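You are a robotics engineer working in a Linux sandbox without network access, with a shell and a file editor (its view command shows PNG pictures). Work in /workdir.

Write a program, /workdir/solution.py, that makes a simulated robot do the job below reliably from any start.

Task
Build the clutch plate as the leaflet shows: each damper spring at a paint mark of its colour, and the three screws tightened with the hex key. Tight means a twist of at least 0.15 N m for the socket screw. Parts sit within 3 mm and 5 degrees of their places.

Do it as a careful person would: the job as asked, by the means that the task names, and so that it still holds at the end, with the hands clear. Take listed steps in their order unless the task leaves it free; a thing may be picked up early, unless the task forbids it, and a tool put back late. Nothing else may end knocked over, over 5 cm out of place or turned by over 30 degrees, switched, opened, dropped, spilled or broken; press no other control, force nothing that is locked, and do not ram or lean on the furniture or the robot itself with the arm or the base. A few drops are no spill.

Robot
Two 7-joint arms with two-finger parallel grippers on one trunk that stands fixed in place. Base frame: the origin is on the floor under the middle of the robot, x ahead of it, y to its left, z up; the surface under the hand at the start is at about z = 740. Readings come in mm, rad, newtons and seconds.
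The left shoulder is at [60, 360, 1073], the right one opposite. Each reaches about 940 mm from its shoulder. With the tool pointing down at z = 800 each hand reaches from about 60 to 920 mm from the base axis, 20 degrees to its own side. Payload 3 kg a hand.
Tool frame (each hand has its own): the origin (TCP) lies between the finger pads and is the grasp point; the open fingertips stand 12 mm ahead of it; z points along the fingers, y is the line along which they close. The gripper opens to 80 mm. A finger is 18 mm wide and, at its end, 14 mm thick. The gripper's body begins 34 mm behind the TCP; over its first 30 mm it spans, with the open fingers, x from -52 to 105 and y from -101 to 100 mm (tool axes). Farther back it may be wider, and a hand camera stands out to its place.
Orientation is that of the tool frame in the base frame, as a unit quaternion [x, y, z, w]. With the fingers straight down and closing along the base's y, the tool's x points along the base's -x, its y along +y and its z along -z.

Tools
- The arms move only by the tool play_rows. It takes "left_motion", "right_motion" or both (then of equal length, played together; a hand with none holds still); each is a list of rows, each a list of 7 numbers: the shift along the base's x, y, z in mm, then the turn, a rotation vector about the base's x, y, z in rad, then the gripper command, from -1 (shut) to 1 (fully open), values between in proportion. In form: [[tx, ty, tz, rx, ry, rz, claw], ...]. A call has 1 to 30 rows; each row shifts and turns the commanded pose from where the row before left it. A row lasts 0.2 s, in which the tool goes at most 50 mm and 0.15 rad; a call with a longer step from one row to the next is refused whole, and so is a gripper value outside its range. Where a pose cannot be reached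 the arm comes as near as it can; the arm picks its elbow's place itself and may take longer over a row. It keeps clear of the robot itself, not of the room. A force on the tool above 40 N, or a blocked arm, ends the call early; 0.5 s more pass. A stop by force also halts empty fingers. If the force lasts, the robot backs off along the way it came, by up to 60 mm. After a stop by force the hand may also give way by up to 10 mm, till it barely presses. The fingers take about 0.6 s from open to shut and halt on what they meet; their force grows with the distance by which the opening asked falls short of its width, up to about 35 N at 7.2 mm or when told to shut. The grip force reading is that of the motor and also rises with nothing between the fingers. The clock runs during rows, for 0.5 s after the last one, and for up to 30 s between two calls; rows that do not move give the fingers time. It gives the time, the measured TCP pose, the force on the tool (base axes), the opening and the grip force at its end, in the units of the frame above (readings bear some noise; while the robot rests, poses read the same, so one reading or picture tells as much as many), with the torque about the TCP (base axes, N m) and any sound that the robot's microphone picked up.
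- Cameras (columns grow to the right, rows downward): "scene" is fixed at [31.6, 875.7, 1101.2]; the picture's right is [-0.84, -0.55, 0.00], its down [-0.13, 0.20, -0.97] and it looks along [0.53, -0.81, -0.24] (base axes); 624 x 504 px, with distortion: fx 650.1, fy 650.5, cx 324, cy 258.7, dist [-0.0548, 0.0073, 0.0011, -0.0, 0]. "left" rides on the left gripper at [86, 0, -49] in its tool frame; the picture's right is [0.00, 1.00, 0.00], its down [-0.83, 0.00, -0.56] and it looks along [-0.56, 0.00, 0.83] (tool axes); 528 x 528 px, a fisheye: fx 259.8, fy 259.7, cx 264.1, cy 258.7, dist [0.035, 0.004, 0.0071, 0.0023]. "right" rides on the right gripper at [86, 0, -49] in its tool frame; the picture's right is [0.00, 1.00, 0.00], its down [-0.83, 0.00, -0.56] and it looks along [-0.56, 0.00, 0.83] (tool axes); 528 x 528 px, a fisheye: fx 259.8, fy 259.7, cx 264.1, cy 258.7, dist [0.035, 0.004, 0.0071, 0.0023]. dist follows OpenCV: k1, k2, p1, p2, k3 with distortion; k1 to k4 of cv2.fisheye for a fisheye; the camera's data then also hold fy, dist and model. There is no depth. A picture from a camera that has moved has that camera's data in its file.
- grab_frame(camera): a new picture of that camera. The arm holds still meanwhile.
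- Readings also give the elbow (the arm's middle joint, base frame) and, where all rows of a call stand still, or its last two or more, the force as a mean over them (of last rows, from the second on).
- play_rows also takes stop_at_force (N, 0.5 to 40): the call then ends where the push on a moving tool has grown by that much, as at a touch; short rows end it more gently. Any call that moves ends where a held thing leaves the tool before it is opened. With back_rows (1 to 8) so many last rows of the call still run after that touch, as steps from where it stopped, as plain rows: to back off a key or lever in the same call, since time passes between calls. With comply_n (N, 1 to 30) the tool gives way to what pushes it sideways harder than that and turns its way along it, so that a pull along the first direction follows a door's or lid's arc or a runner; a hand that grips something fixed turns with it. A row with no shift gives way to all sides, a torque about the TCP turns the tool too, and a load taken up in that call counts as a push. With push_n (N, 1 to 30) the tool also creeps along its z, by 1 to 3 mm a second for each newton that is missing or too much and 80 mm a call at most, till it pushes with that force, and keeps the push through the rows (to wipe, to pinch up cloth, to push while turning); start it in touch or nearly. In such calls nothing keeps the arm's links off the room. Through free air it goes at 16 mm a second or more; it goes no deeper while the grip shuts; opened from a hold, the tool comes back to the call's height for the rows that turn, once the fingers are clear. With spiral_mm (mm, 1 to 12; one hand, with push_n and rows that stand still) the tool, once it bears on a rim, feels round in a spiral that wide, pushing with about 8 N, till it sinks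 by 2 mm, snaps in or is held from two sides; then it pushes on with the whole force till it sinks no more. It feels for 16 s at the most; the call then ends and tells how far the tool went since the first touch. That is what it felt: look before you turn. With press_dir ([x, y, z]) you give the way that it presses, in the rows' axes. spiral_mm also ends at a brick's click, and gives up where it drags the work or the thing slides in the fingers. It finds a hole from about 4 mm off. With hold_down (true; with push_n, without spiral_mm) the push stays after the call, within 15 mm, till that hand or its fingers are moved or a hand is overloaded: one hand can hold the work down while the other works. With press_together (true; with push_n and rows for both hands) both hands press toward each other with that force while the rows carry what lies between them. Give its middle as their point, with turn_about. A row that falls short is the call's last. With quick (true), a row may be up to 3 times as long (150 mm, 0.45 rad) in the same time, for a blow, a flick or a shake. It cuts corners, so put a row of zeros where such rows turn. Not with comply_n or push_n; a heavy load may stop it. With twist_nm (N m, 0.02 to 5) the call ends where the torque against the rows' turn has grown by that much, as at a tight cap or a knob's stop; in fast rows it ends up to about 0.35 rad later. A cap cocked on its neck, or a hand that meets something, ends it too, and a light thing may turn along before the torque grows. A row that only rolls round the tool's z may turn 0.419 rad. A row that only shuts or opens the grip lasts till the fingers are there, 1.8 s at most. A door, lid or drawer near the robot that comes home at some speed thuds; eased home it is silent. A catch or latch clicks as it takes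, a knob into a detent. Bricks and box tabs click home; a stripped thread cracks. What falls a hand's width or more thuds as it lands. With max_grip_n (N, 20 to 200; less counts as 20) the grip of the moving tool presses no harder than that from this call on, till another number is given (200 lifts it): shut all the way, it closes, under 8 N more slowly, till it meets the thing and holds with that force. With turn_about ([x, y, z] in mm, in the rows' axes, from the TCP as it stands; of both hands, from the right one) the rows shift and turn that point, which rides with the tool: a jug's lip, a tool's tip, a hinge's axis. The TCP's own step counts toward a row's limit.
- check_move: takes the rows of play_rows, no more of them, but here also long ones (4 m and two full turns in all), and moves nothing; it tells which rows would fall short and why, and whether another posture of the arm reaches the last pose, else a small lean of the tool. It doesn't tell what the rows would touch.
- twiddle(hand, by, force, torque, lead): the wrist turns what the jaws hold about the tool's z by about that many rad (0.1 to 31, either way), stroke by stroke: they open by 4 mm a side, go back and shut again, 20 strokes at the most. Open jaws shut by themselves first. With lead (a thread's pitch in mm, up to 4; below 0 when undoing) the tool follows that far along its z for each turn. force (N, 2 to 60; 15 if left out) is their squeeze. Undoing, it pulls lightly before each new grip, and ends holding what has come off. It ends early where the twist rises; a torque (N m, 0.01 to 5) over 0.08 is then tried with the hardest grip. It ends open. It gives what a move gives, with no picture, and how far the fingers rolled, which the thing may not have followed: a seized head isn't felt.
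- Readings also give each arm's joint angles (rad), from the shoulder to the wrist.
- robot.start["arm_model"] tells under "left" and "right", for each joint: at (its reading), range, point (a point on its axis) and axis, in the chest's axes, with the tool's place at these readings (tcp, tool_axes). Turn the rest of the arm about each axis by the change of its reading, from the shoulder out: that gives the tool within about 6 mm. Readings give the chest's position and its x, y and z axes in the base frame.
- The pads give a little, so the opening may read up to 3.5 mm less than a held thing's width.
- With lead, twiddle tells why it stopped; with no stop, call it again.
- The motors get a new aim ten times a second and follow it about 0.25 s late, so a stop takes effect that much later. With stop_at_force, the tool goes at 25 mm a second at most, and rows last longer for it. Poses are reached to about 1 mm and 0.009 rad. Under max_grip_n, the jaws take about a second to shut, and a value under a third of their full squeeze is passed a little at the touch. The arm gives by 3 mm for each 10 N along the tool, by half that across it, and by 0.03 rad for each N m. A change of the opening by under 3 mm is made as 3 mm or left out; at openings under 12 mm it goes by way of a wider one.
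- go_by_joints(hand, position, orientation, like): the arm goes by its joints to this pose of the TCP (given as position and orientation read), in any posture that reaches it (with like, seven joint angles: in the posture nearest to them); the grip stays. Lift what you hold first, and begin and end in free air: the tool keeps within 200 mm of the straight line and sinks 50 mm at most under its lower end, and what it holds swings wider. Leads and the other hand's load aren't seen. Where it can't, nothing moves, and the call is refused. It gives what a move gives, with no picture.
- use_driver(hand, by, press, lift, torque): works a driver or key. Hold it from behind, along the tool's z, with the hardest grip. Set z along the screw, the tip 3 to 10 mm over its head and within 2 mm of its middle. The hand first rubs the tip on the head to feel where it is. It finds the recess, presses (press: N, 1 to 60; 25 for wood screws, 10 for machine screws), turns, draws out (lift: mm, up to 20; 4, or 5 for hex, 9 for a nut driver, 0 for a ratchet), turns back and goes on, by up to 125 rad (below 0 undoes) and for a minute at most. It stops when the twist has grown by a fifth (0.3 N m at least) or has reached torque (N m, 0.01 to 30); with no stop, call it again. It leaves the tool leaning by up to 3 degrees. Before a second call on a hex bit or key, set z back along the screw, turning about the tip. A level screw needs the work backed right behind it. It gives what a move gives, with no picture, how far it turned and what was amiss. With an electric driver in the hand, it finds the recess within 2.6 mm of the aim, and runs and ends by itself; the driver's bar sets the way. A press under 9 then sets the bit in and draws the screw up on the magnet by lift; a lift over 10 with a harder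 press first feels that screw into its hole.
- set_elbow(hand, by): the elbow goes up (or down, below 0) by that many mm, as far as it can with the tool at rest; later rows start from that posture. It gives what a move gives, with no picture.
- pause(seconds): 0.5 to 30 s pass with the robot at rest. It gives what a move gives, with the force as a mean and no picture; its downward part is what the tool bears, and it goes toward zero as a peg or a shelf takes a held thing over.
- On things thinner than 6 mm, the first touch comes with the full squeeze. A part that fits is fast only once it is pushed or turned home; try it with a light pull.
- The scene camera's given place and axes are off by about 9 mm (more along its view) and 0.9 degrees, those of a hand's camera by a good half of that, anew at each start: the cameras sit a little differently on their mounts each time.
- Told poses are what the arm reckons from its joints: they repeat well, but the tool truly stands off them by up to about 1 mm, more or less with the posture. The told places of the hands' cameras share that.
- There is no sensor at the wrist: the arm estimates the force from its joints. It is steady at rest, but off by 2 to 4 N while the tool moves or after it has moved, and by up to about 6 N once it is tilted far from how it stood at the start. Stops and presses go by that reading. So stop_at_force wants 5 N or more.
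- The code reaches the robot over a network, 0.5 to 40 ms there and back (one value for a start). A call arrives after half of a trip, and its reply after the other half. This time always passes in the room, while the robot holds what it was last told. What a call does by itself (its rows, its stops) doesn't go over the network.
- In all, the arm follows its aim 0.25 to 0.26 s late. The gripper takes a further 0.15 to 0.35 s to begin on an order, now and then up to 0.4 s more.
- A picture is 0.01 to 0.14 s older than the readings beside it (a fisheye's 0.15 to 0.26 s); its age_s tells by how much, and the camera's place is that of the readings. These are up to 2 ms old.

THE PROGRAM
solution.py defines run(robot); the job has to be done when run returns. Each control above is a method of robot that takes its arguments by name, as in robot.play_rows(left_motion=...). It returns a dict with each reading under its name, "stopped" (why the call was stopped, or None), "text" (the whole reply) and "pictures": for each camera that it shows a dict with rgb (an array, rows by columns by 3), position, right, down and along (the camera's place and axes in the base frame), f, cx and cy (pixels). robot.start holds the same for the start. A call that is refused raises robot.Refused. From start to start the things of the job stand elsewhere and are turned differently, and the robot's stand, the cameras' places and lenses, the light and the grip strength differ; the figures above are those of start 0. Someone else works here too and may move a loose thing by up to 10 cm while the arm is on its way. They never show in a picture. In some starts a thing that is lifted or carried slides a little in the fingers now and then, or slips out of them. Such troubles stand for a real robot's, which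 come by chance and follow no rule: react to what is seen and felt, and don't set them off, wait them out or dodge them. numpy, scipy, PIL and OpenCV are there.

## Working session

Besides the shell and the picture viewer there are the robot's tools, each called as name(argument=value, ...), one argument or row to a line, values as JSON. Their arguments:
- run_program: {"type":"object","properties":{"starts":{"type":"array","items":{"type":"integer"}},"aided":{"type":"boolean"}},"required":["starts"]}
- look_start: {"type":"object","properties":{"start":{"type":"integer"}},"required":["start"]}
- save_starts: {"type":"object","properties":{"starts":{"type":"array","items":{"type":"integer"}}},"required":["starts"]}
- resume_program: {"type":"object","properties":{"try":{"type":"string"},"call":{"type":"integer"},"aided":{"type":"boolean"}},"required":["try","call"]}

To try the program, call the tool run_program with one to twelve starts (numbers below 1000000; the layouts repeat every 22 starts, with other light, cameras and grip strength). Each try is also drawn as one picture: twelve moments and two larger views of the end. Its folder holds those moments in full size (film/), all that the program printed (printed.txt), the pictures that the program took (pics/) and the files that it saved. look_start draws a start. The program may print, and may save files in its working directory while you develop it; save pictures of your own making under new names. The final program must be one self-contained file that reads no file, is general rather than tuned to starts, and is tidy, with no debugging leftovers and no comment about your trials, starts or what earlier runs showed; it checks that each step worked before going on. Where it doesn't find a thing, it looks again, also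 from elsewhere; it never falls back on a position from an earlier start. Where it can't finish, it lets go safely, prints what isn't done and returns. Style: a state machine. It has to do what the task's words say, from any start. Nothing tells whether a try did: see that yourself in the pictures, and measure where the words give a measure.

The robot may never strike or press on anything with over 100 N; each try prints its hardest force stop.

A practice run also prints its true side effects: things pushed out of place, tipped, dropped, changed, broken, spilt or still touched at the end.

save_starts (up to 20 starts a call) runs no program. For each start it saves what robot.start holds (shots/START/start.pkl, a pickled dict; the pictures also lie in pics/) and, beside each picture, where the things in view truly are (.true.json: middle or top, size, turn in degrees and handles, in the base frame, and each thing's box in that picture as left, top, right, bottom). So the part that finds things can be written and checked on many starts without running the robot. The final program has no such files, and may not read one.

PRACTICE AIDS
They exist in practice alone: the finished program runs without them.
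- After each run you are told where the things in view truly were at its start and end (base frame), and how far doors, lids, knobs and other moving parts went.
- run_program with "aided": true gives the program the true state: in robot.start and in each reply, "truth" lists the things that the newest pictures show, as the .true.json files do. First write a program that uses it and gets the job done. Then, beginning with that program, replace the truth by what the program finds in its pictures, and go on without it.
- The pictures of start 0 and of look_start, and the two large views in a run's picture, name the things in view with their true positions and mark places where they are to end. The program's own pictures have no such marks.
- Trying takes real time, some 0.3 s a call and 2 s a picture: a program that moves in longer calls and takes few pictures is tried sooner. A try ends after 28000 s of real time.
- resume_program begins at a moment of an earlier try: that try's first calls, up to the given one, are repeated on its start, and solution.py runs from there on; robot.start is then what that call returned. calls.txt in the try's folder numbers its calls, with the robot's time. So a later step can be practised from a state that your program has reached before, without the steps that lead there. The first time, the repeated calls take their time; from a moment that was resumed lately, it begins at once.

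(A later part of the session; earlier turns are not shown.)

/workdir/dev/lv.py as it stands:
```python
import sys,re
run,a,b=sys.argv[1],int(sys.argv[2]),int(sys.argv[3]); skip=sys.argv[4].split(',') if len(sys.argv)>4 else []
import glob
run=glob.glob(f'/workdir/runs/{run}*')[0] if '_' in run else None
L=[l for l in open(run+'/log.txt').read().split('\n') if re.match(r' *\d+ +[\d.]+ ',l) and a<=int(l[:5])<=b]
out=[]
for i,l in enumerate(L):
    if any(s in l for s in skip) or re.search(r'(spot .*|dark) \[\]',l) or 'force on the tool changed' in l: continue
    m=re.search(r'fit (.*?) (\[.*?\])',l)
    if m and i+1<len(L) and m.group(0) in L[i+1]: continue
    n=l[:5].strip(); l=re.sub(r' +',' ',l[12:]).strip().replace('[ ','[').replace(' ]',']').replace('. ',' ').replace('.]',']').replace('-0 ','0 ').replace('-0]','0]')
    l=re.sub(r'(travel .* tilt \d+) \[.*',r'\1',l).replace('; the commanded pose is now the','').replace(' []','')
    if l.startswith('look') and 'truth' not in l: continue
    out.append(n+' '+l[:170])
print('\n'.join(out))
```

run_program(
  starts=[67,68,74,79,72,80,66,85],
  aided=true,
)

```text
start 67: the program ran to its end; ended at 907 s after 818 calls; force stops 0; side effects: clutch key is still touched; picture: runs/017_start67/film.png
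truly, at the start (base frame, mm): splined hub middle [515.0, 295.0, 768.0], turned 149.0 degrees; damper cover middle [507.0, -338.0, 759.0], turned -90.0 degrees; friction washer middle [373.0, -270.0, 761.0], turned -90.0 degrees; friction washer middle [373.0, -420.0, 761.0], turned -90.0 degrees; blue preload ring middle [373.0, -345.0, 761.0], turned -90.0 degrees; red damper spring middle [364.0, 219.0, 762.0], turned -13.0 degrees; yellow damper spring middle [313.0, 293.0, 762.0], turned 134.0 degrees; red damper spring middle [383.0, 187.0, 762.0], turned -90.0 degrees; yellow damper spring middle [321.0, 187.0, 762.0], turned -90.0 degrees; red damper spring middle [500.0, 150.0, 762.0], turned -157.0 degrees; yellow damper spring middle [321.0, 119.0, 762.0], turned -90.0 degrees; socket screw middle [305.0, -260.0, 763.0], turned -90.0 degrees; socket screw middle [252.0, -313.0, 746.0], turned -57.0 degrees; socket screw middle [305.0, -356.0, 763.0], turned -90.0 degrees; lined clutch disc middle [447.0, -80.0, 788.0], turned -90.0 degrees; clutch job board middle [435.0, -80.0, 761.0], turned -90.0 degrees
truly, at the end (base frame, mm): splined hub middle [515.0, 295.0, 768.0], turned 149.0 degrees; damper cover middle [447.0, -80.0, 799.0], turned 30.0 degrees; friction washer middle [373.0, -270.0, 761.0], turned -90.0 degrees; friction washer middle [373.0, -420.0, 761.0], turned -90.0 degrees; blue preload ring middle [373.0, -345.0, 761.0], turned -90.0 degrees; red damper spring middle [364.0, 219.0, 762.0], turned -13.0 degrees; yellow damper spring middle [313.0, 293.0, 762.0], turned 134.0 degrees; red damper spring middle [383.0, 187.0, 762.0], turned -90.0 degrees; yellow damper spring middle [321.0, 187.0, 762.0], turned -90.0 degrees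; red damper spring middle [500.0, 150.0, 762.0], turned -157.0 degrees; yellow damper spring middle [321.0, 119.0, 762.0], turned -90.0 degrees; socket screw middle [482.0, -19.0, 794.0], turned 29.0 degrees; socket screw middle [252.0, -313.0, 746.0], turned -57.0 degrees; socket screw middle [305.0, -356.0, 763.0], turned -90.0 degrees; long hex key middle [484.0, -21.0, 864.0], turned 161.0 degrees; lined clutch disc middle [447.0, -80.0, 788.0], turned -90.0 degrees
Not done: hex key
t=907 real=3163 ['215:the key does not find the socket', '282:the key does not find the socket', '349:the key does not find the socket', '416:the key does not find the socket', '483:the key does not find the socket', '550:the key does not find the socket']

start 68: the program ran to its end; ended at 1030 s after 869 calls; force stops 0; side effects: clutch key is still touched; picture: runs/017_start68/film.png
truly, at the start (base frame, mm): splined hub middle [794.0, 338.0, 768.0], turned -76.0 degrees; damper cover middle [807.0, -288.0, 759.0], turned -90.0 degrees; friction washer middle [673.0, -220.0, 761.0], turned -90.0 degrees; friction washer middle [673.0, -370.0, 761.0], turned -90.0 degrees; blue preload ring middle [673.0, -295.0, 761.0], turned -90.0 degrees; red damper spring middle [662.0, 347.0, 762.0], turned 120.0 degrees; yellow damper spring middle [661.0, 285.0, 762.0], turned -72.0 degrees; red damper spring middle [683.0, 237.0, 762.0], turned -90.0 degrees; yellow damper spring middle [588.0, 220.0, 762.0], turned 111.0 degrees; red damper spring middle [683.0, 169.0, 762.0], turned -90.0 degrees; yellow damper spring middle [621.0, 169.0, 762.0], turned -90.0 degrees; socket screw middle [605.0, -210.0, 763.0], turned -90.0 degrees; socket screw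 middle [605.0, -258.0, 763.0], turned -90.0 degrees; socket screw middle [552.0, -286.0, 746.0], turned -124.0 degrees; long hex key middle [603.0, -380.0, 810.0], turned -90.0 degrees; lined clutch disc middle [747.0, -30.0, 788.0], turned -90.0 degrees
truly, at the end (base frame, mm): splined hub middle [794.0, 338.0, 768.0], turned -76.0 degrees; damper cover middle [747.0, -29.0, 799.0], turned 30.0 degrees; friction washer middle [673.0, -220.0, 761.0], turned -90.0 degrees; friction washer middle [673.0, -370.0, 761.0], turned -90.0 degrees; blue preload ring middle [673.0, -295.0, 761.0], turned -90.0 degrees; red damper spring middle [662.0, 347.0, 762.0], turned 120.0 degrees; yellow damper spring middle [661.0, 285.0, 762.0], turned -72.0 degrees; red damper spring middle [683.0, 237.0, 762.0], turned -90.0 degrees; yellow damper spring middle [588.0, 220.0, 762.0], turned 111.0 degrees; red damper spring middle [683.0, 169.0, 762.0], turned -90.0 degrees; yellow damper spring middle [621.0, 169.0, 762.0], turned -90.0 degrees; socket screw middle [782.0, 31.0, 793.0], turned 166.0 degrees; socket screw middle [605.0, -258.0, 763.0], turned -90.0 degrees; socket screw middle [552.0, -286.0, 746.0], turned -124.0 degrees; long hex key middle [782.0, 30.0, 862.0], turned -9.0 degrees; lined clutch disc middle [747.0, -30.0, 788.0], turned -90.0 degrees
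Not done: hex key
t=1030 real=3845 ['36:the cover is not where it was seen', '400:the key does not find the socket', '467:the key does not find the socket', '534:the key does not find the socket', '601:the key does not find the socket', '668:the key does not find the socket']

start 74: the program ran to its end; ended at 309 s after 216 calls; force stops 0; side effects: none; picture: runs/017_start74/film.png
truly, at the start (base frame, mm): splined hub middle [557.0, 282.0, 768.0], turned -90.0 degrees; damper cover middle [582.0, -335.0, 759.0], turned 75.0 degrees; friction washer middle [423.0, -170.0, 761.0], turned -90.0 degrees; friction washer middle [423.0, -320.0, 761.0], turned -90.0 degrees; blue preload ring middle [423.0, -245.0, 761.0], turned -90.0 degrees; red damper spring middle [502.0, 412.0, 762.0], turned -171.0 degrees; yellow damper spring middle [372.0, 400.0, 762.0], turned -121.0 degrees; red damper spring middle [401.0, 337.0, 762.0], turned 29.0 degrees; yellow damper spring middle [333.0, 335.0, 762.0], turned -105.0 degrees; red damper spring middle [431.0, 248.0, 762.0], turned 96.0 degrees; yellow damper spring middle [328.0, 266.0, 762.0], turned -98.0 degrees; socket screw middle [320.0, -79.0, 750.0], turned -117.0 degrees; socket screw middle [355.0, -208.0, 763.0], turned -90.0 degrees; socket screw middle [355.0, -256.0, 763.0], turned -90.0 degrees; lined clutch disc middle [497.0, 20.0, 788.0], turned -90.0 degrees; clutch job board middle [485.0, 20.0, 761.0], turned -90.0 degrees
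truly, at the end (base frame, mm): splined hub middle [557.0, 282.0, 768.0], turned -90.0 degrees; damper cover middle [498.0, 20.0, 799.0], turned -90.0 degrees; friction washer middle [423.0, -170.0, 761.0], turned -90.0 degrees; friction washer middle [423.0, -320.0, 761.0], turned -90.0 degrees; blue preload ring middle [423.0, -245.0, 761.0], turned -90.0 degrees; red damper spring middle [502.0, 412.0, 762.0], turned -171.0 degrees; yellow damper spring middle [372.0, 400.0, 762.0], turned -121.0 degrees; red damper spring middle [401.0, 337.0, 762.0], turned 29.0 degrees; yellow damper spring middle [333.0, 335.0, 762.0], turned -105.0 degrees; red damper spring middle [431.0, 248.0, 762.0], turned 96.0 degrees; yellow damper spring middle [328.0, 266.0, 762.0], turned -98.0 degrees; socket screw middle [319.0, -79.0, 750.0], turned -116.0 degrees; socket screw middle [427.0, 20.0, 793.0], turned -153.0 degrees; socket screw middle [355.0, -256.0, 763.0], turned -90.0 degrees
t=309 real=1175 []

start 79: the program ran to its end; ended at 1249 s after 811 calls; force stops 0; side effects: clutch key is still touched; picture: runs/017_start79/film.png
truly, at the start (base frame, mm): splined hub middle [507.0, 182.0, 768.0], turned -90.0 degrees; damper cover middle [507.0, -338.0, 759.0], turned -90.0 degrees; friction washer middle [373.0, -270.0, 761.0], turned -90.0 degrees; friction washer middle [373.0, -420.0, 761.0], turned -90.0 degrees; blue preload ring middle [373.0, -345.0, 761.0], turned -90.0 degrees; red damper spring middle [497.0, 297.0, 762.0], turned -162.0 degrees; yellow damper spring middle [335.0, 299.0, 762.0], turned -153.0 degrees; red damper spring middle [393.0, 231.0, 762.0], turned -16.0 degrees; yellow damper spring middle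 [321.0, 187.0, 762.0], turned -90.0 degrees; red damper spring middle [383.0, 119.0, 762.0], turned -90.0 degrees; yellow damper spring middle [321.0, 119.0, 762.0], turned -90.0 degrees; socket screw middle [266.0, -245.0, 747.0], turned 81.0 degrees; socket screw middle [264.0, -322.0, 746.0], turned -173.0 degrees; socket screw middle [305.0, -356.0, 763.0], turned -90.0 degrees; clutch plate leaflet middle [751.0, 3.0, 873.0], turned -83.0 degrees; lined clutch disc middle [447.0, -80.0, 788.0], turned -90.0 degrees
truly, at the end (base frame, mm): splined hub middle [507.0, 182.0, 768.0], turned -90.0 degrees; damper cover middle [445.0, -80.0, 799.0], turned 28.0 degrees; friction washer middle [373.0, -270.0, 761.0], turned -90.0 degrees; friction washer middle [373.0, -420.0, 761.0], turned -90.0 degrees; blue preload ring middle [373.0, -345.0, 761.0], turned -90.0 degrees; red damper spring middle [497.0, 297.0, 762.0], turned -162.0 degrees; yellow damper spring middle [335.0, 299.0, 762.0], turned -153.0 degrees; red damper spring middle [393.0, 231.0, 762.0], turned -16.0 degrees; yellow damper spring middle [321.0, 187.0, 762.0], turned -90.0 degrees; red damper spring middle [383.0, 119.0, 762.0], turned -90.0 degrees; yellow damper spring middle [321.0, 119.0, 762.0], turned -90.0 degrees; socket screw middle [266.0, -245.0, 747.0], turned 81.0 degrees; socket screw middle [264.0, -322.0, 746.0], turned -173.0 degrees; socket screw middle [482.0, -19.0, 794.0], turned 9.0 degrees; long hex key middle [462.0, 21.0, 854.0], turned 98.0 degrees; lined clutch disc middle [447.0, -80.0, 788.0], turned -90.0 degrees
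Not done: hex key
t=1249 real=3819 ['87:the jaws did not close rightly on the screw', '374:the right arm did not get to its place', '382:the right arm did not get to its place', '502:the key does not find the socket', '662:the right arm did not get to its place', '680:the right arm did not get to its place']

start 72: the program ran to its end; ended at 1133 s after 947 calls; force stops 0; side effects: clutch key is still touched; picture: runs/017_start72/film.png
truly, at the start (base frame, mm): splined hub middle [757.0, 182.0, 768.0], turned -90.0 degrees; damper cover middle [783.0, -423.0, 759.0], turned 99.0 degrees; friction washer middle [623.0, -270.0, 761.0], turned -90.0 degrees; friction washer middle [623.0, -420.0, 761.0], turned -90.0 degrees; blue preload ring middle [623.0, -345.0, 761.0], turned -90.0 degrees; red damper spring middle [708.0, 404.0, 750.0], turned -1.0 degrees; yellow damper spring middle [590.0, 294.0, 762.0], turned -129.0 degrees; red damper spring middle [633.0, 187.0, 762.0], turned -90.0 degrees; yellow damper spring middle [571.0, 187.0, 762.0], turned -90.0 degrees; red damper spring middle [633.0, 119.0, 762.0], turned -90.0 degrees; yellow damper spring middle [571.0, 119.0, 762.0], turned -90.0 degrees; socket screw middle [526.0, -259.0, 758.0], turned -15.0 degrees; socket screw middle [555.0, -308.0, 763.0], turned -90.0 degrees; socket screw middle [555.0, -356.0, 763.0], turned -90.0 degrees; long hex key middle [553.0, -430.0, 810.0], turned -90.0 degrees; lined clutch disc middle [697.0, -80.0, 788.0], turned -90.0 degrees
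truly, at the end (base frame, mm): splined hub middle [757.0, 182.0, 768.0], turned -90.0 degrees; damper cover middle [703.0, -75.0, 799.0], turned -96.0 degrees; friction washer middle [623.0, -270.0, 761.0], turned -90.0 degrees; friction washer middle [623.0, -420.0, 761.0], turned -90.0 degrees; blue preload ring middle [623.0, -345.0, 761.0], turned -90.0 degrees; red damper spring middle [708.0, 404.0, 750.0], turned -1.0 degrees; yellow damper spring middle [590.0, 294.0, 762.0], turned -129.0 degrees; red damper spring middle [633.0, 187.0, 762.0], turned -90.0 degrees; yellow damper spring middle [571.0, 187.0, 762.0], turned -90.0 degrees; red damper spring middle [633.0, 119.0, 762.0], turned -90.0 degrees; yellow damper spring middle [571.0, 119.0, 762.0], turned -90.0 degrees; socket screw middle [526.0, -259.0, 758.0], turned -14.0 degrees; socket screw middle [732.0, -140.0, 794.0], turned 170.0 degrees; socket screw middle [555.0, -356.0, 763.0], turned -90.0 degrees; long hex key middle [732.0, -118.0, 849.0], turned 159.0 degrees; lined clutch disc middle [697.0, -80.0, 788.0], turned -90.0 degrees
Not done: hex key
t=1133 real=4623 ['221:the key does not find the socket', '382:the key does not find the socket', '449:the key does not find the socket', '516:the key does not find the socket', '583:the key does not find the socket', '650:the key does not find the socket']

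start 80: the program ran to its end; ended at 905 s after 842 calls; force stops 0; side effects: clutch key is still touched; picture: runs/017_start80/film.png
truly, at the start (base frame, mm): splined hub middle [607.0, 232.0, 768.0], turned -90.0 degrees; damper cover middle [621.0, -354.0, 759.0], turned -167.0 degrees; friction washer middle [473.0, -220.0, 761.0], turned -90.0 degrees; friction washer middle [473.0, -370.0, 761.0], turned -90.0 degrees; blue preload ring middle [473.0, -295.0, 761.0], turned -90.0 degrees; red damper spring middle [466.0, 354.0, 762.0], turned 154.0 degrees; yellow damper spring middle [412.0, 366.0, 762.0], turned 22.0 degrees; red damper spring middle [444.0, 264.0, 762.0], turned 173.0 degrees; yellow damper spring middle [385.0, 215.0, 762.0], turned 172.0 degrees; red damper spring middle [483.0, 169.0, 762.0], turned -90.0 degrees; yellow damper spring middle [421.0, 169.0, 762.0], turned -90.0 degrees; socket screw middle [405.0, -210.0, 763.0], turned -90.0 degrees; socket screw middle [405.0, -258.0, 763.0], turned -90.0 degrees; socket screw middle [368.0, -321.0, 750.0], turned -162.0 degrees; long hex key middle [403.0, -380.0, 810.0], turned -90.0 degrees; lined clutch disc middle [547.0, -30.0, 788.0], turned -90.0 degrees
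truly, at the end (base frame, mm): splined hub middle [607.0, 232.0, 768.0], turned -90.0 degrees; damper cover middle [547.0, -29.0, 799.0], turned -90.0 degrees; friction washer middle [473.0, -220.0, 761.0], turned -90.0 degrees; friction washer middle [473.0, -370.0, 761.0], turned -90.0 degrees; blue preload ring middle [473.0, -295.0, 761.0], turned -90.0 degrees; red damper spring middle [466.0, 354.0, 762.0], turned 154.0 degrees; yellow damper spring middle [412.0, 366.0, 762.0], turned 22.0 degrees; red damper spring middle [444.0, 264.0, 762.0], turned 173.0 degrees; yellow damper spring middle [385.0, 215.0, 762.0], turned 172.0 degrees; red damper spring middle [483.0, 169.0, 762.0], turned -90.0 degrees; yellow damper spring middle [421.0, 169.0, 762.0], turned -90.0 degrees; socket screw middle [582.0, -90.0, 794.0], turned -117.0 degrees; socket screw middle [405.0, -258.0, 763.0], turned -90.0 degrees; socket screw middle [368.0, -321.0, 750.0], turned -162.0 degrees; long hex key middle [583.0, -92.0, 864.0], turned 171.0 degrees; lined clutch disc middle [547.0, -30.0, 788.0], turned -90.0 degrees
Not done: hex key
t=905 real=3282 ['239:the key does not find the socket', '306:the key does not find the socket', '373:the key does not find the socket', '440:the key does not find the socket', '507:the key does not find the socket', '574:the key does not find the socket']

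start 66: the program ran to its end; ended at 1152 s after 784 calls; force stops 0; side effects: clutch key is still touched; picture: runs/017_start66/film.png
truly, at the start (base frame, mm): splined hub middle [607.0, 332.0, 768.0], turned -90.0 degrees; damper cover middle [611.0, -266.0, 759.0], turned -179.0 degrees; friction washer middle [473.0, -120.0, 761.0], turned -90.0 degrees; friction washer middle [473.0, -270.0, 761.0], turned -90.0 degrees; blue preload ring middle [473.0, -195.0, 761.0], turned -90.0 degrees; red damper spring middle [560.0, 445.0, 762.0], turned -109.0 degrees; yellow damper spring middle [421.0, 405.0, 762.0], turned -90.0 degrees; red damper spring middle [472.0, 310.0, 762.0], turned -180.0 degrees; yellow damper spring middle [421.0, 337.0, 762.0], turned -90.0 degrees; red damper spring middle [483.0, 269.0, 762.0], turned -90.0 degrees; yellow damper spring middle [421.0, 269.0, 762.0], turned -90.0 degrees; socket screw middle [359.0, -36.0, 750.0], turned 148.0 degrees; socket screw middle [405.0, -158.0, 763.0], turned -90.0 degrees; socket screw middle [357.0, -198.0, 750.0], turned -165.0 degrees; long hex key middle [403.0, -280.0, 810.0], turned -90.0 degrees; lined clutch disc middle [547.0, 70.0, 788.0], turned -90.0 degrees
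truly, at the end (base frame, mm): splined hub middle [607.0, 332.0, 768.0], turned -90.0 degrees; damper cover middle [553.0, 75.0, 799.0], turned -96.0 degrees; friction washer middle [473.0, -120.0, 761.0], turned -90.0 degrees; friction washer middle [473.0, -270.0, 761.0], turned -90.0 degrees; blue preload ring middle [473.0, -195.0, 761.0], turned -90.0 degrees; red damper spring middle [560.0, 445.0, 762.0], turned -109.0 degrees; yellow damper spring middle [421.0, 405.0, 762.0], turned -90.0 degrees; red damper spring middle [472.0, 310.0, 762.0], turned -180.0 degrees; yellow damper spring middle [421.0, 337.0, 762.0], turned -90.0 degrees; red damper spring middle [483.0, 269.0, 762.0], turned -90.0 degrees; yellow damper spring middle [421.0, 269.0, 762.0], turned -90.0 degrees; socket screw middle [359.0, -36.0, 750.0], turned 148.0 degrees; socket screw middle [582.0, 10.0, 794.0], turned -71.0 degrees; socket screw middle [357.0, -198.0, 750.0], turned -165.0 degrees; long hex key middle [635.0, 25.0, 831.0], turned -166.0 degrees; lined clutch disc middle [547.0, 70.0, 788.0], turned -90.0 degrees
Not done: hex key
t=1152 real=3597 ['224:the key does not find the socket', '291:the key does not find the socket', '489:the right arm did not get to its place', '579:the right arm did not get to its place', '595:the right arm did not get to its place', '601:the right arm did not get to its place']

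start 85: the program ran to its end; ended at 1042 s after 799 calls; force stops 0; side effects: none; picture: runs/017_start85/film.png
truly, at the start (base frame, mm): splined hub middle [643.0, 363.0, 768.0], turned 130.0 degrees; damper cover middle [622.0, -327.0, 759.0], turned -172.0 degrees; friction washer middle [473.0, -170.0, 761.0], turned -90.0 degrees; friction washer middle [473.0, -320.0, 761.0], turned -90.0 degrees; blue preload ring middle [473.0, -245.0, 761.0], turned -90.0 degrees; red damper spring middle [469.0, 433.0, 757.0], turned 86.0 degrees; yellow damper spring middle [377.0, 435.0, 750.0], turned 27.0 degrees; red damper spring middle [493.0, 321.0, 762.0], turned -172.0 degrees; yellow damper spring middle [378.0, 324.0, 762.0], turned 95.0 degrees; red damper spring middle [483.0, 219.0, 762.0], turned -90.0 degrees; yellow damper spring middle [385.0, 261.0, 762.0], turned 89.0 degrees; socket screw middle [405.0, -160.0, 763.0], turned -90.0 degrees; socket screw middle [367.0, -207.0, 750.0], turned 161.0 degrees; socket screw middle [405.0, -256.0, 763.0], turned -90.0 degrees; long hex key middle [403.0, -330.0, 810.0], turned -90.0 degrees; lined clutch disc middle [547.0, 20.0, 788.0], turned -90.0 degrees
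truly, at the end (base frame, mm): splined hub middle [643.0, 363.0, 768.0], turned 130.0 degrees; damper cover middle [545.0, 19.0, 799.0], turned -87.0 degrees; friction washer middle [473.0, -170.0, 761.0], turned -90.0 degrees; friction washer middle [473.0, -320.0, 761.0], turned -90.0 degrees; blue preload ring middle [473.0, -245.0, 761.0], turned -90.0 degrees; red damper spring middle [469.0, 434.0, 756.0], turned 87.0 degrees; yellow damper spring middle [377.0, 435.0, 750.0], turned 27.0 degrees; red damper spring middle [493.0, 321.0, 762.0], turned -172.0 degrees; yellow damper spring middle [378.0, 324.0, 762.0], turned 95.0 degrees; red damper spring middle [483.0, 219.0, 762.0], turned -90.0 degrees; yellow damper spring middle [385.0, 261.0, 762.0], turned 89.0 degrees; socket screw middle [582.0, -40.0, 795.0], turned 139.0 degrees; socket screw middle [367.0, -207.0, 750.0], turned 160.0 degrees; socket screw middle [405.0, -256.0, 763.0], turned -90.0 degrees; lined clutch disc middle [547.0, 20.0, 788.0], turned -90.0 degrees; clutch job board middle [535.0, 20.0, 761.0], turned -90.0 degrees
Not done: hex key
t=1042 real=3528 ['209:the key does not find the socket', '276:the key does not find the socket', '381:the right arm did not get to its place', '500:the key does not find the socket', '567:the key does not find the socket', '634:the key does not find the socket']
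```

```bash
cd /workdir && python3 dev/lv.py 017_start74 70 220 "travel,grip,spot,dark" | cut -c1-200
```

```text
75 fit SCREW_HEAD [66, 70, 75] q=0.73 [354.8 -207.5 763.3] d [0 0 0] deg [0 0 0]
75 fit SCREW_HEAD [75] q=0.80 [355 -207.6 762.9] d [0.2 -0.2 -0.4] deg [0 0 0]
75 aim screw [354.8 -207.5 763.3] axis [0 89.7] cost 0.9 hold 1 0.3 slant 0 truth [([355.0, -208.0, 763.0], 0)]
75 STATE pick screw 2
81 fit SCREW_HEAD [66, 70, 75, 81] q=0.74 [354.8 -207.5 763.3] d [0 0 0] deg [0 0 0]
81 fit SCREW_HEAD [81] q=0.70 [355.5 -207.3 762.7] d [0.7 0.2 -0.6] deg [0 0 0]
81 aim screw [354.8 -207.5 763.3] axis [0 89.7] cost 0.8 hold 1 0.3 slant 0 truth [([355.0, -208.0, 763.0], 0)]
83 feel [354.8 -207.5 778.6] off [0.2 0.3 0.1] F [-0.7, -0.7, 0.6] w 21.8
87 look right [354.2 -207.8 808.3] w 12.6 truth-load [0.1 -0.1 0.1] y-90.0 t0
87 fit screw [87] q=0.49 [354.4 -207.7 793.3] d [0.4 0.2 0.4] deg [0 -4.6 0]
87 STATE place screw 2
92 look right [427.1 20.3 826.6] w 12.6 truth-load [0.1 -0.3 -0.2] y-140.0 t0
92 fit screw [92] q=0.51 [426.5 20.5 810.9] d [-0.4 0.1 -0.3] deg [0 3.6 0]
92 fit MARKS [92] q=0.42 [497.1 20.5 778.3] d [0 0.1 0] deg [0 0 0]
94 feel [427.3 20.5 815.2] off [-0.1 0.1 0.7] F [-0.2, -0.3, 0.1] w 12.6
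96 STATE run_down screw 2
99 feel [427.1 20.5 812.3] off [0 -0.3 10.6] F [-1.1, -0.5, 0.1] w 0.0
100 pat 4.6
103 fit SCREW_HEAD [103] q=0.66 [426.4 20.8 800.9] d [-0.7 0.3 0] deg [0 0 0]
105 feel [426.4 20.8 815.9] off [-0.2 -0.3 -0.1] F [-0.2, -1.0, 0.7] w 19.9
107 turn 4.53 off [0.9 -0.9 -0.2] z 814.8 F [1.2, -2.4, -0.7] M [-0.05, 0.02, -0.06] w 11.5 q7 1.45 True
109 turn -4.53 off [0.1 -0.5 -0.7] z 814.3 F [-1.1, -0.1, -0.5] M [-0.07, -0.11, -0.1] w 19.5 q7 -2.55 True
111 turn 4.53 off [0.5 -0.3 -0.6] z 813.5 F [2.3, -4.1, -0.8] M [-0.06, 0.08, 0.07] w 12.2 q7 1.45 True
113 turn -4.53 off [-0.3 0.2 -0.2] z 813.9 F [-0.6, -0.1, -0.8] M [-0.06, -0.12, -0.07] w 20.2 q7 -2.55 True
115 turn 4.53 off [0.8 -0.9 -0.4] z 812.8 F [-0.3, -4.1, -0.7] M [0.07, -0.15, 0.05] w 12.4 q7 1.45 True
117 turn -4.53 off [-0.8 0.5 -0.9] z 812.3 F [1.0, -0.4, -1.4] M [-0.01, 0.03, -0.03] w 20.4 q7 -2.54 True
119 turn 4.53 off [0.9 -0.7 -1] z 811.3 F [1.2, -3.0, -0.1] M [-0.08, -0.12, 0.05] w 11.8 q7 1.44 True
121 turn -4.53 off [-0.2 -0.2 -1.6] z 810.7 F [-0.1, -0.8, -0.9] M [-0.02, -0.16, -0.08] w 19.7 q7 -2.54 True
123 turn 4.53 off [0.6 -0.9 -1.7] z 809.7 F [0.6, -3.3, -1.5] M [0.03, 0.05, 0.04] w 12.0 q7 1.45 True
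125 turn -4.53 off [-0.2 -0.3 -1.9] z 809.5 F [0.3, -0.5, -1.3] M [0.01, -0.09, -0.11] w 19.9 q7 -2.53 True
127 turn 4.53 off [0.8 -1.1 -1.8] z 808.7 F [3.3, -2.4, -0.7] M [-0.11, 0.17, -0.09] w 12.6 q7 1.44 True
129 turn -4.53 off [0 -0.2 -1.9] z 808.6 F [0.6, -1.1, 0.0] M [0.06, 0.13, 0.0] w 20.6 q7 -2.55 True
131 turn 4.53 off [0.8 -0.9 -1.9] z 807.7 F [1.2, -2.0, -0.2] M [-0.25, -0.13, -0.02] w 12.0 q7 1.43 True
133 STATE run_down screw 2
136 feel [427.1 20.5 812.3] off [0.5 -0.1 4] F [-0.2, -0.9, 0.0] w 0.0
137 pat -2.0
140 fit SCREW_HEAD [140] q=0.82 [427.1 21.1 794.3] d [0 0.6 0] deg [0 0 0]
140 STATE next_step hex key 1
140 STATE find hex key 1
143 fit hex key [143] q=0.72 [353 -330.4 860.3] d [0.3 -1 0] deg [0 0 -0.1]
143 aim hex key [353 -330.4 860.3] axis [90 0] cost 3.8 hold 7 0.7 slant 10 truth
143 STATE pick hex key 1
148 fit hex key [143, 148] q=0.63 [353.1 -329.5 860.3] d [0 -0.4 0] deg [0 0 0]
148 fit hex key [148] q=0.79 [353.4 -328.8 860.8] d [0.2 0.7 0.5] deg [0 0 0]
148 aim hex key [353.1 -329.5 860.3] axis [89.9 0] cost 3.7 hold 7 0.7 slant 10 truth
150 feel [353.1 -329.5 860.3] off [-0.1 -0.6 0] F [-0.8, -1.1, 0.0] w 34.0
153 wait M [0.2, 0.07, -0.08] w 15.1
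154 look right [353.2 -329.9 905.2] w 15.1 truth-load [-0.2 -0.7 -50.2] y-90.0 t0
154 fit KEY_SHAFT [154] q=0.91 [353.2 -329.3 905.2] d [0 0 0] deg [0 -0.7 -0.2]
154 key tip in tool [-0.6 18.6 106.4] [([427.0, 20.0, 794.0], -151.0, 0), ([353.0, -330.0, 855.0], -90.0, 0)]
154 STATE aim_key hex key 1
158 wait M [0.21, 0.0, -0.03] w 15.1
159 look right [428 21.4 944] w 15.1 truth-load [-0.6 -0.4 -51] y180.0 t1
159 fit KEY_SHAFT [159] q=0.89 [428.6 21.4 944] d [0 0 0] deg [0 -0.1 0.1]
159 key tip in tool [-0.9 18.3 106.4] [([427.0, 20.0, 794.0], -151.0, 0), ([428.0, 21.0, 893.0], 180.0, 1)]
159 fit SCREW_HEAD [159] q=0.80 [427.1 20.4 794.3] d [0 -0.7 0] deg [0 0 0]
161 feel [426.5 16.9 905.7] off [1 0.3 6.7] F [0.6, -0.1, -1.2] w 15.1
161 peck 0.8
163 wait M [0.05, 0.14, -0.09] w 15.1
164 look right [426.8 17.2 943.6] w 15.1 truth-load [-0.4 -1.2 -49.9] y180.0 t1
164 fit KEY_SHAFT [164] q=0.86 [427.4 17.2 942.9] d [0 0 0] deg [0 -0.3 -0.3]
164 key tip in tool [-1.5 19 107.1] [([427.0, 20.0, 794.0], -151.0, 0), ([427.0, 16.0, 893.0], 180.0, 1)]
166 feel [426.5 20.4 907.1] off [-0.8 0.3 0.6] F [0.3, -0.8, -0.4] w 15.1
166 peck -4.9
166 STATE drive hex key 1
167 turn 1.05 off [-0.9 -0.6 0.5] z 907.4 F [0.2, -0.8, -0.6] M [0.13, -0.07, -0.04] w 15.1 q7 -1.2 True
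168 turn 1.05 off [-1.2 -0.4 0.4] z 907.1 F [-0.3, -0.9, -1.1] M [0.05, -0.16, 0.02] w 15.1 q7 -0.08 True
169 turn 1.05 off [-1.7 0 0.4] z 906.8 F [-0.5, -1.5, -1.0] M [0.08, 0.03, -0.02] w 15.1 q7 0.79 True
170 turn 1.05 off [-1.4 0.9 0.7] z 906.9 F [0.1, -1.5, -2.0] M [0.17, 0.08, 0.06] w 15.1 q7 1.62 True
171 turn -0.04 off [-1.4 1 0.5] z 906.7 F [-0.9, -0.6, -1.4] M [0.18, 0.01, 0.02] w 15.1 q7 1.59 True
173 turn -4.15 off [-1.4 1.1 0.8] z 915.0 F [-0.3, -1.1, -1.7] M [0.14, -0.08, -0.08] w 15.1 q7 -2.56 True
175 feel [426.5 20.4 904.4] off [-1.4 1 7.1] F [1.4, -0.5, -1.6] w 15.1
175 peck 1.3
176 STATE aim_key hex key 1
179 wait M [0.01, -0.1, -0.07] w 15.1
180 look right [427.3 20.8 943.9] w 15.1 truth-load [-1.9 -0.8 -50.2] y-180.0 t1
180 fit KEY_SHAFT [180] q=0.80 [427.9 20.8 943.2] d [0 0 0] deg [0 -1.8 -0.3]
180 key tip in tool [-4.8 19.5 106.8] [([427.0, 20.0, 793.0], -22.0, 0), ([426.0, 20.0, 893.0], -180.0, 1)]
180 fit SCREW_HEAD [180] q=0.72 [427.1 20.2 793.5] d [0 -0.9 0] deg [0 0 0]
182 feel [426.5 16.8 905.6] off [-0.2 -0.3 5.9] F [-0.6, -0.4, -0.3] w 15.1
182 peck -0.1
184 wait M [0.12, -0.07, -0.12] w 15.1
185 look right [426.1 16 943.3] w 15.1 truth-load [-0.7 -1 -49.7] y-180.0 t1
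185 fit KEY_SHAFT [185] q=0.89 [426.7 16 942.7] d [0 0 0] deg [0 -0.3 -0.1]
185 key tip in tool [-5.2 19.6 106.7] [([427.0, 20.0, 793.0], -22.0, 0), ([426.0, 15.0, 893.0], -180.0, 1)]
187 feel [426.5 20.2 906.1] off [0.1 -0.2 5.4] F [0.9, -2.4, 0.7] w 15.1
187 peck -0.6
190 feel [427.4 20.2 906.1] off [0 0.6 5.5] F [0.5, -0.5, 0.0] w 15.1
190 peck -0.5
193 feel [426.9 21 906.1] off [0 -0.5 5.3] F [0.1, -0.1, -0.3] w 15.1
193 peck -0.7
196 feel [426 21 906.1] off [-0.1 0.3 0.5] F [-1.0, -0.5, 0.9] w 15.1
196 peck -5.4
196 STATE drive hex key 1
197 turn 1.05 off [-0.2 -0.7 0.5] z 906.4 F [0.1, 0.4, 0.1] M [-0.05, -0.04, 0.0] w 15.1 q7 -1.13 True
198 turn 1.05 off [-0.8 -0.9 0.5] z 906.2 F [1.6, -0.5, -0.1] M [0.17, -0.09, 0.04] w 15.1 q7 -0.07 True
199 ! play_rows stopped in row 4 (right hand): the torque grew by the amount asked; the commanded pose is
199 turn 1.05 off [0 0 0] z 906.2 F [0.1, 0.0, -0.8] M [-0.11, -0.16, 0.15] w 15.1 q7 0.11 False
200 wait M [-0.13, -0.15, 0.17] w 15.1
201 turn -0.15 off [0.1 -0.3 -0.1] z 906.1 F [-0.1, -0.2, -0.7] M [0.12, -0.1, -0.13] w 15.1 q7 -0.01 True
202 wait M [0.11, -0.12, -0.11] w 15.1
202 is_tight True
203 STATE place hex key 1
207 wait M [0.07, 0.09, -0.02] w 15.1
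208 look right [352.6 -330.4 901.1] w 15.1 truth-load [-0.6 -1.2 -49.5] y-89.0 t1
208 fit KEY_SHAFT [208] q=0.86 [352.6 -329.8 900.5] d [0 0 0] deg [0 -1.4 0.3]
208 key tip in tool [-7.9 19 106.6] [([427.0, 20.0, 793.0], -153.0, 0), ([352.0, -331.0, 851.0], -89.0, 1)]
208 fit MARKS [208] q=0.00 [497.1 20.4 778.3] d [0 0 0] deg [0 0 0]
210 feel [352.7 -330.1 860.4] off [-0.3 0 0.1] F [-0.3, -1.4, 0.0] w 15.1
212 STATE check hex key 1
215 fit hex key [215] q=0.78 [352.5 -328.4 863.5] d [-0.2 1.1 3.2] deg [0 0 0.9]
215 STATE next_step 0
215 STATE finish 0
```

```bash
cd /workdir && python3 dev/lv.py 017_start80 140 310 "grip,spot,dark,feel" | cut -c1-200
```

```text
140 fit hex key [135, 140] q=0.71 [402.8 -379.2 860.3] d [0 0 0] deg [0 0 0]
140 fit hex key [140] q=0.81 [402.8 -379.2 860.3] d [0 0 0] deg [0 0 0]
140 aim hex key [402.8 -379.2 860.3] axis [89.8 0] cost 1.5 hold 0 0.0 slant 0 truth
145 wait M [0.13, -0.19, 0.01] w 14.8
146 look right [402.8 -379.4 905.2] w 14.8 truth-load [0.2 -0.6 -50.7] y-90.0 t0
146 fit KEY_SHAFT [146] q=0.86 [402.8 -379.4 905.7] d [0 0 0] deg [0 -0.5 0]
146 key tip in tool [-0.9 0 107.5] [([582.0, -90.0, 794.0], 82.0, 0), ([403.0, -380.0, 855.0], -90.0, 0)]
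146 STATE aim_key hex key 1
149 travel right [581.3 -90 944.1] yaw 170 tilt 0
150 wait M [0.03, -0.2, 0.01] w 14.8
151 look right [581.1 -89.5 944.2] w 14.8 truth-load [0.9 -0.5 -50.7] y170.0 t1
151 fit KEY_SHAFT [151] q=0.59 [581.1 -89.5 944.7] d [0 0 0] deg [0 0.7 -0.1]
151 key tip in tool [0.4 0.2 107.5] [([582.0, -90.0, 794.0], 82.0, 0), ([582.0, -90.0, 894.0], 170.0, 1)]
151 fit SCREW_HEAD [151] q=0.86 [581.7 -90 794.6] d [0.3 0.1 0] deg [0 0 0]
153 peck 0.4
155 wait M [-0.13, -0.2, 0.05] w 14.8
156 look right [580.6 -93.7 943.7] w 14.8 truth-load [0.4 -0.3 -49.8] y170.0 t0
156 fit KEY_SHAFT [156] q=0.86 [580.6 -93.7 943.8] d [0 0 0] deg [0 -0.8 0.1]
156 key tip in tool [-1.1 0 107.9] [([582.0, -90.0, 794.0], 82.0, 0), ([581.0, -94.0, 894.0], 170.0, 0)]
158 peck -4.5
158 STATE drive hex key 1
159 turn 1.05 off [0.5 0.3 -0.2] z 907.3 F [0.2, -0.2, -0.3] M [-0.06, -0.1, -0.11] w 14.8 q7 -1.4 True
160 ! play_rows stopped in row 12 (right hand): the torque grew by the amount asked; the commanded pose is
160 turn 1.05 off [0 0 0] z 907.0 F [0.2, 1.3, -2.1] M [0.08, 0.02, 0.21] w 14.8 q7 -0.73 False
161 wait M [0.08, 0.03, 0.21] w 14.8
162 turn -0.15 off [-0.1 0.1 -0.2] z 906.8 F [-1.0, 0.7, -0.4] M [-0.17, -0.02, 0.13] w 14.8 q7 -0.86 True
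163 wait M [-0.17, -0.02, 0.13] w 14.8
163 is_tight False
164 turn 1.05 off [-0.4 -0.1 0.1] z 906.9 F [-2.0, 1.0, -0.2] M [-0.16, -0.27, -0.17] w 14.8 q7 0.12 True
165 ! play_rows stopped in row 14 (right hand): the torque grew by the amount asked; the commanded pose is
165 turn 1.05 off [0 0 0] z 907.0 F [-1.2, 2.2, -0.6] M [-0.3, -0.04, -0.05] w 14.8 q7 0.95 False
166 wait M [-0.3, -0.05, -0.05] w 14.8
167 turn -0.15 off [0.2 -0.5 0] z 907.0 F [-2.1, 1.1, -1.2] M [0.14, -0.3, 0.09] w 14.8 q7 0.81 True
168 wait M [0.12, -0.3, 0.1] w 14.8
168 is_tight False
169 turn -0.04 off [0 -0.3 -0.2] z 906.8 F [-3.3, 0.6, -1.1] M [-0.04, -0.21, 0.02] w 14.8 q7 0.77 True
171 turn -4.15 off [0.2 0.4 0.3] z 915.3 F [-1.8, 0.9, -1.6] M [0.04, -0.13, -0.06] w 14.8 q7 -3.16 True
173 peck -0.6
174 STATE aim_key hex key 1
175 travel right [581.3 -90 943.8] yaw 170 tilt 1
176 wait M [-0.08, -0.08, -0.1] w 14.8
177 look right [581.6 -91 943.6] w 14.8 truth-load [0.4 -1 -49.7] y170.0 t1
177 fit KEY_SHAFT [177] q=0.66 [581.6 -91 943.7] d [0 0 0] deg [0 0 -0.5]
177 key tip in tool [-1.1 0.9 107.9] [([582.0, -90.0, 794.0], -117.0, 0), ([582.0, -92.0, 894.0], 170.0, 1)]
177 fit SCREW_HEAD [177] q=0.92 [581.6 -90.5 793.9] d [0.3 -0.5 0] deg [0 0 0]
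179 peck -0.3
181 wait M [-0.31, -0.19, 0.11] w 14.8
182 look right [580.8 -95.2 943.6] w 14.8 truth-load [0.2 -0.8 -50] y170.0 t0
182 fit KEY_SHAFT [182] q=0.79 [580.8 -95.2 944] d [0 0 0] deg [0 0.1 0]
182 key tip in tool [-0.9 0.8 107.6] [([582.0, -90.0, 794.0], -117.0, 0), ([581.0, -96.0, 894.0], 170.0, 0)]
184 peck -1.0
187 peck 0.0
190 peck -1.0
193 peck -1.0
196 peck 0.0
199 peck 0.1
202 peck -0.3
205 peck -0.1
208 peck -0.1
211 peck -1.3
214 peck -1.2
217 peck -0.4
220 peck -0.3
223 peck -0.1
226 peck -0.4
229 peck -0.1
232 peck -0.2
235 peck -0.2
238 peck -0.2
239 TROUBLE the key does not find the socket
239 STATE recover hex key 1
240 wait M [0.08, -0.25, 0.05] w 14.6
241 STATE aim_key hex key 1
242 travel right [581.3 -90 943.5] yaw 170 tilt 1
243 wait M [-0.02, 0.1, -0.07] w 14.6
244 look right [581.6 -90.5 943.4] w 14.6 truth-load [-0.6 -0.5 -49.8] y170.0 t1
244 fit KEY_SHAFT [244] q=0.62 [581.6 -90.5 943.8] d [0 0 0] deg [0 0.5 -0.8]
244 key tip in tool [0 2.4 107.6] [([582.0, -90.0, 794.0], -117.0, 0), ([581.0, -91.0, 894.0], 170.0, 1)]
244 fit SCREW_HEAD [244] q=0.84 [581.5 -90.2 793.9] d [0.2 -0.2 0] deg [0 0 0]
246 peck -0.3
248 wait M [-0.06, -0.16, 0.11] w 14.6
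249 look right [580.7 -94.4 943.3] w 14.6 truth-load [-0.7 0.4 -50] y170.0 t1
249 fit KEY_SHAFT [249] q=0.88 [580.7 -94.4 944] d [0 0 0] deg [0 -1.3 0.1]
249 key tip in tool [-2.5 2.2 107.3] [([582.0, -90.0, 794.0], -117.0, 0), ([580.0, -94.0, 894.0], 170.0, 1)]
251 peck -1.0
254 peck 0.0
257 peck -1.3
260 peck -1.1
263 peck -0.3
266 peck -0.1
269 peck -0.2
272 peck -0.3
275 peck -1.3
278 peck -1.2
281 peck -1.2
284 peck -0.2
287 peck -0.3
290 peck -0.2
293 peck -0.2
296 peck -0.3
299 peck -0.4
302 peck -0.2
305 peck -0.3
306 TROUBLE the key does not find the socket
306 STATE recover hex key 1
307 wait M [-0.06, 0.01, -0.03] w 14.6
308 STATE aim_key hex key 1
309 travel right [581.3 -90 943.2] yaw 170 tilt 2
310 wait M [-0.17, -0.03, -0.06] w 14.6
```

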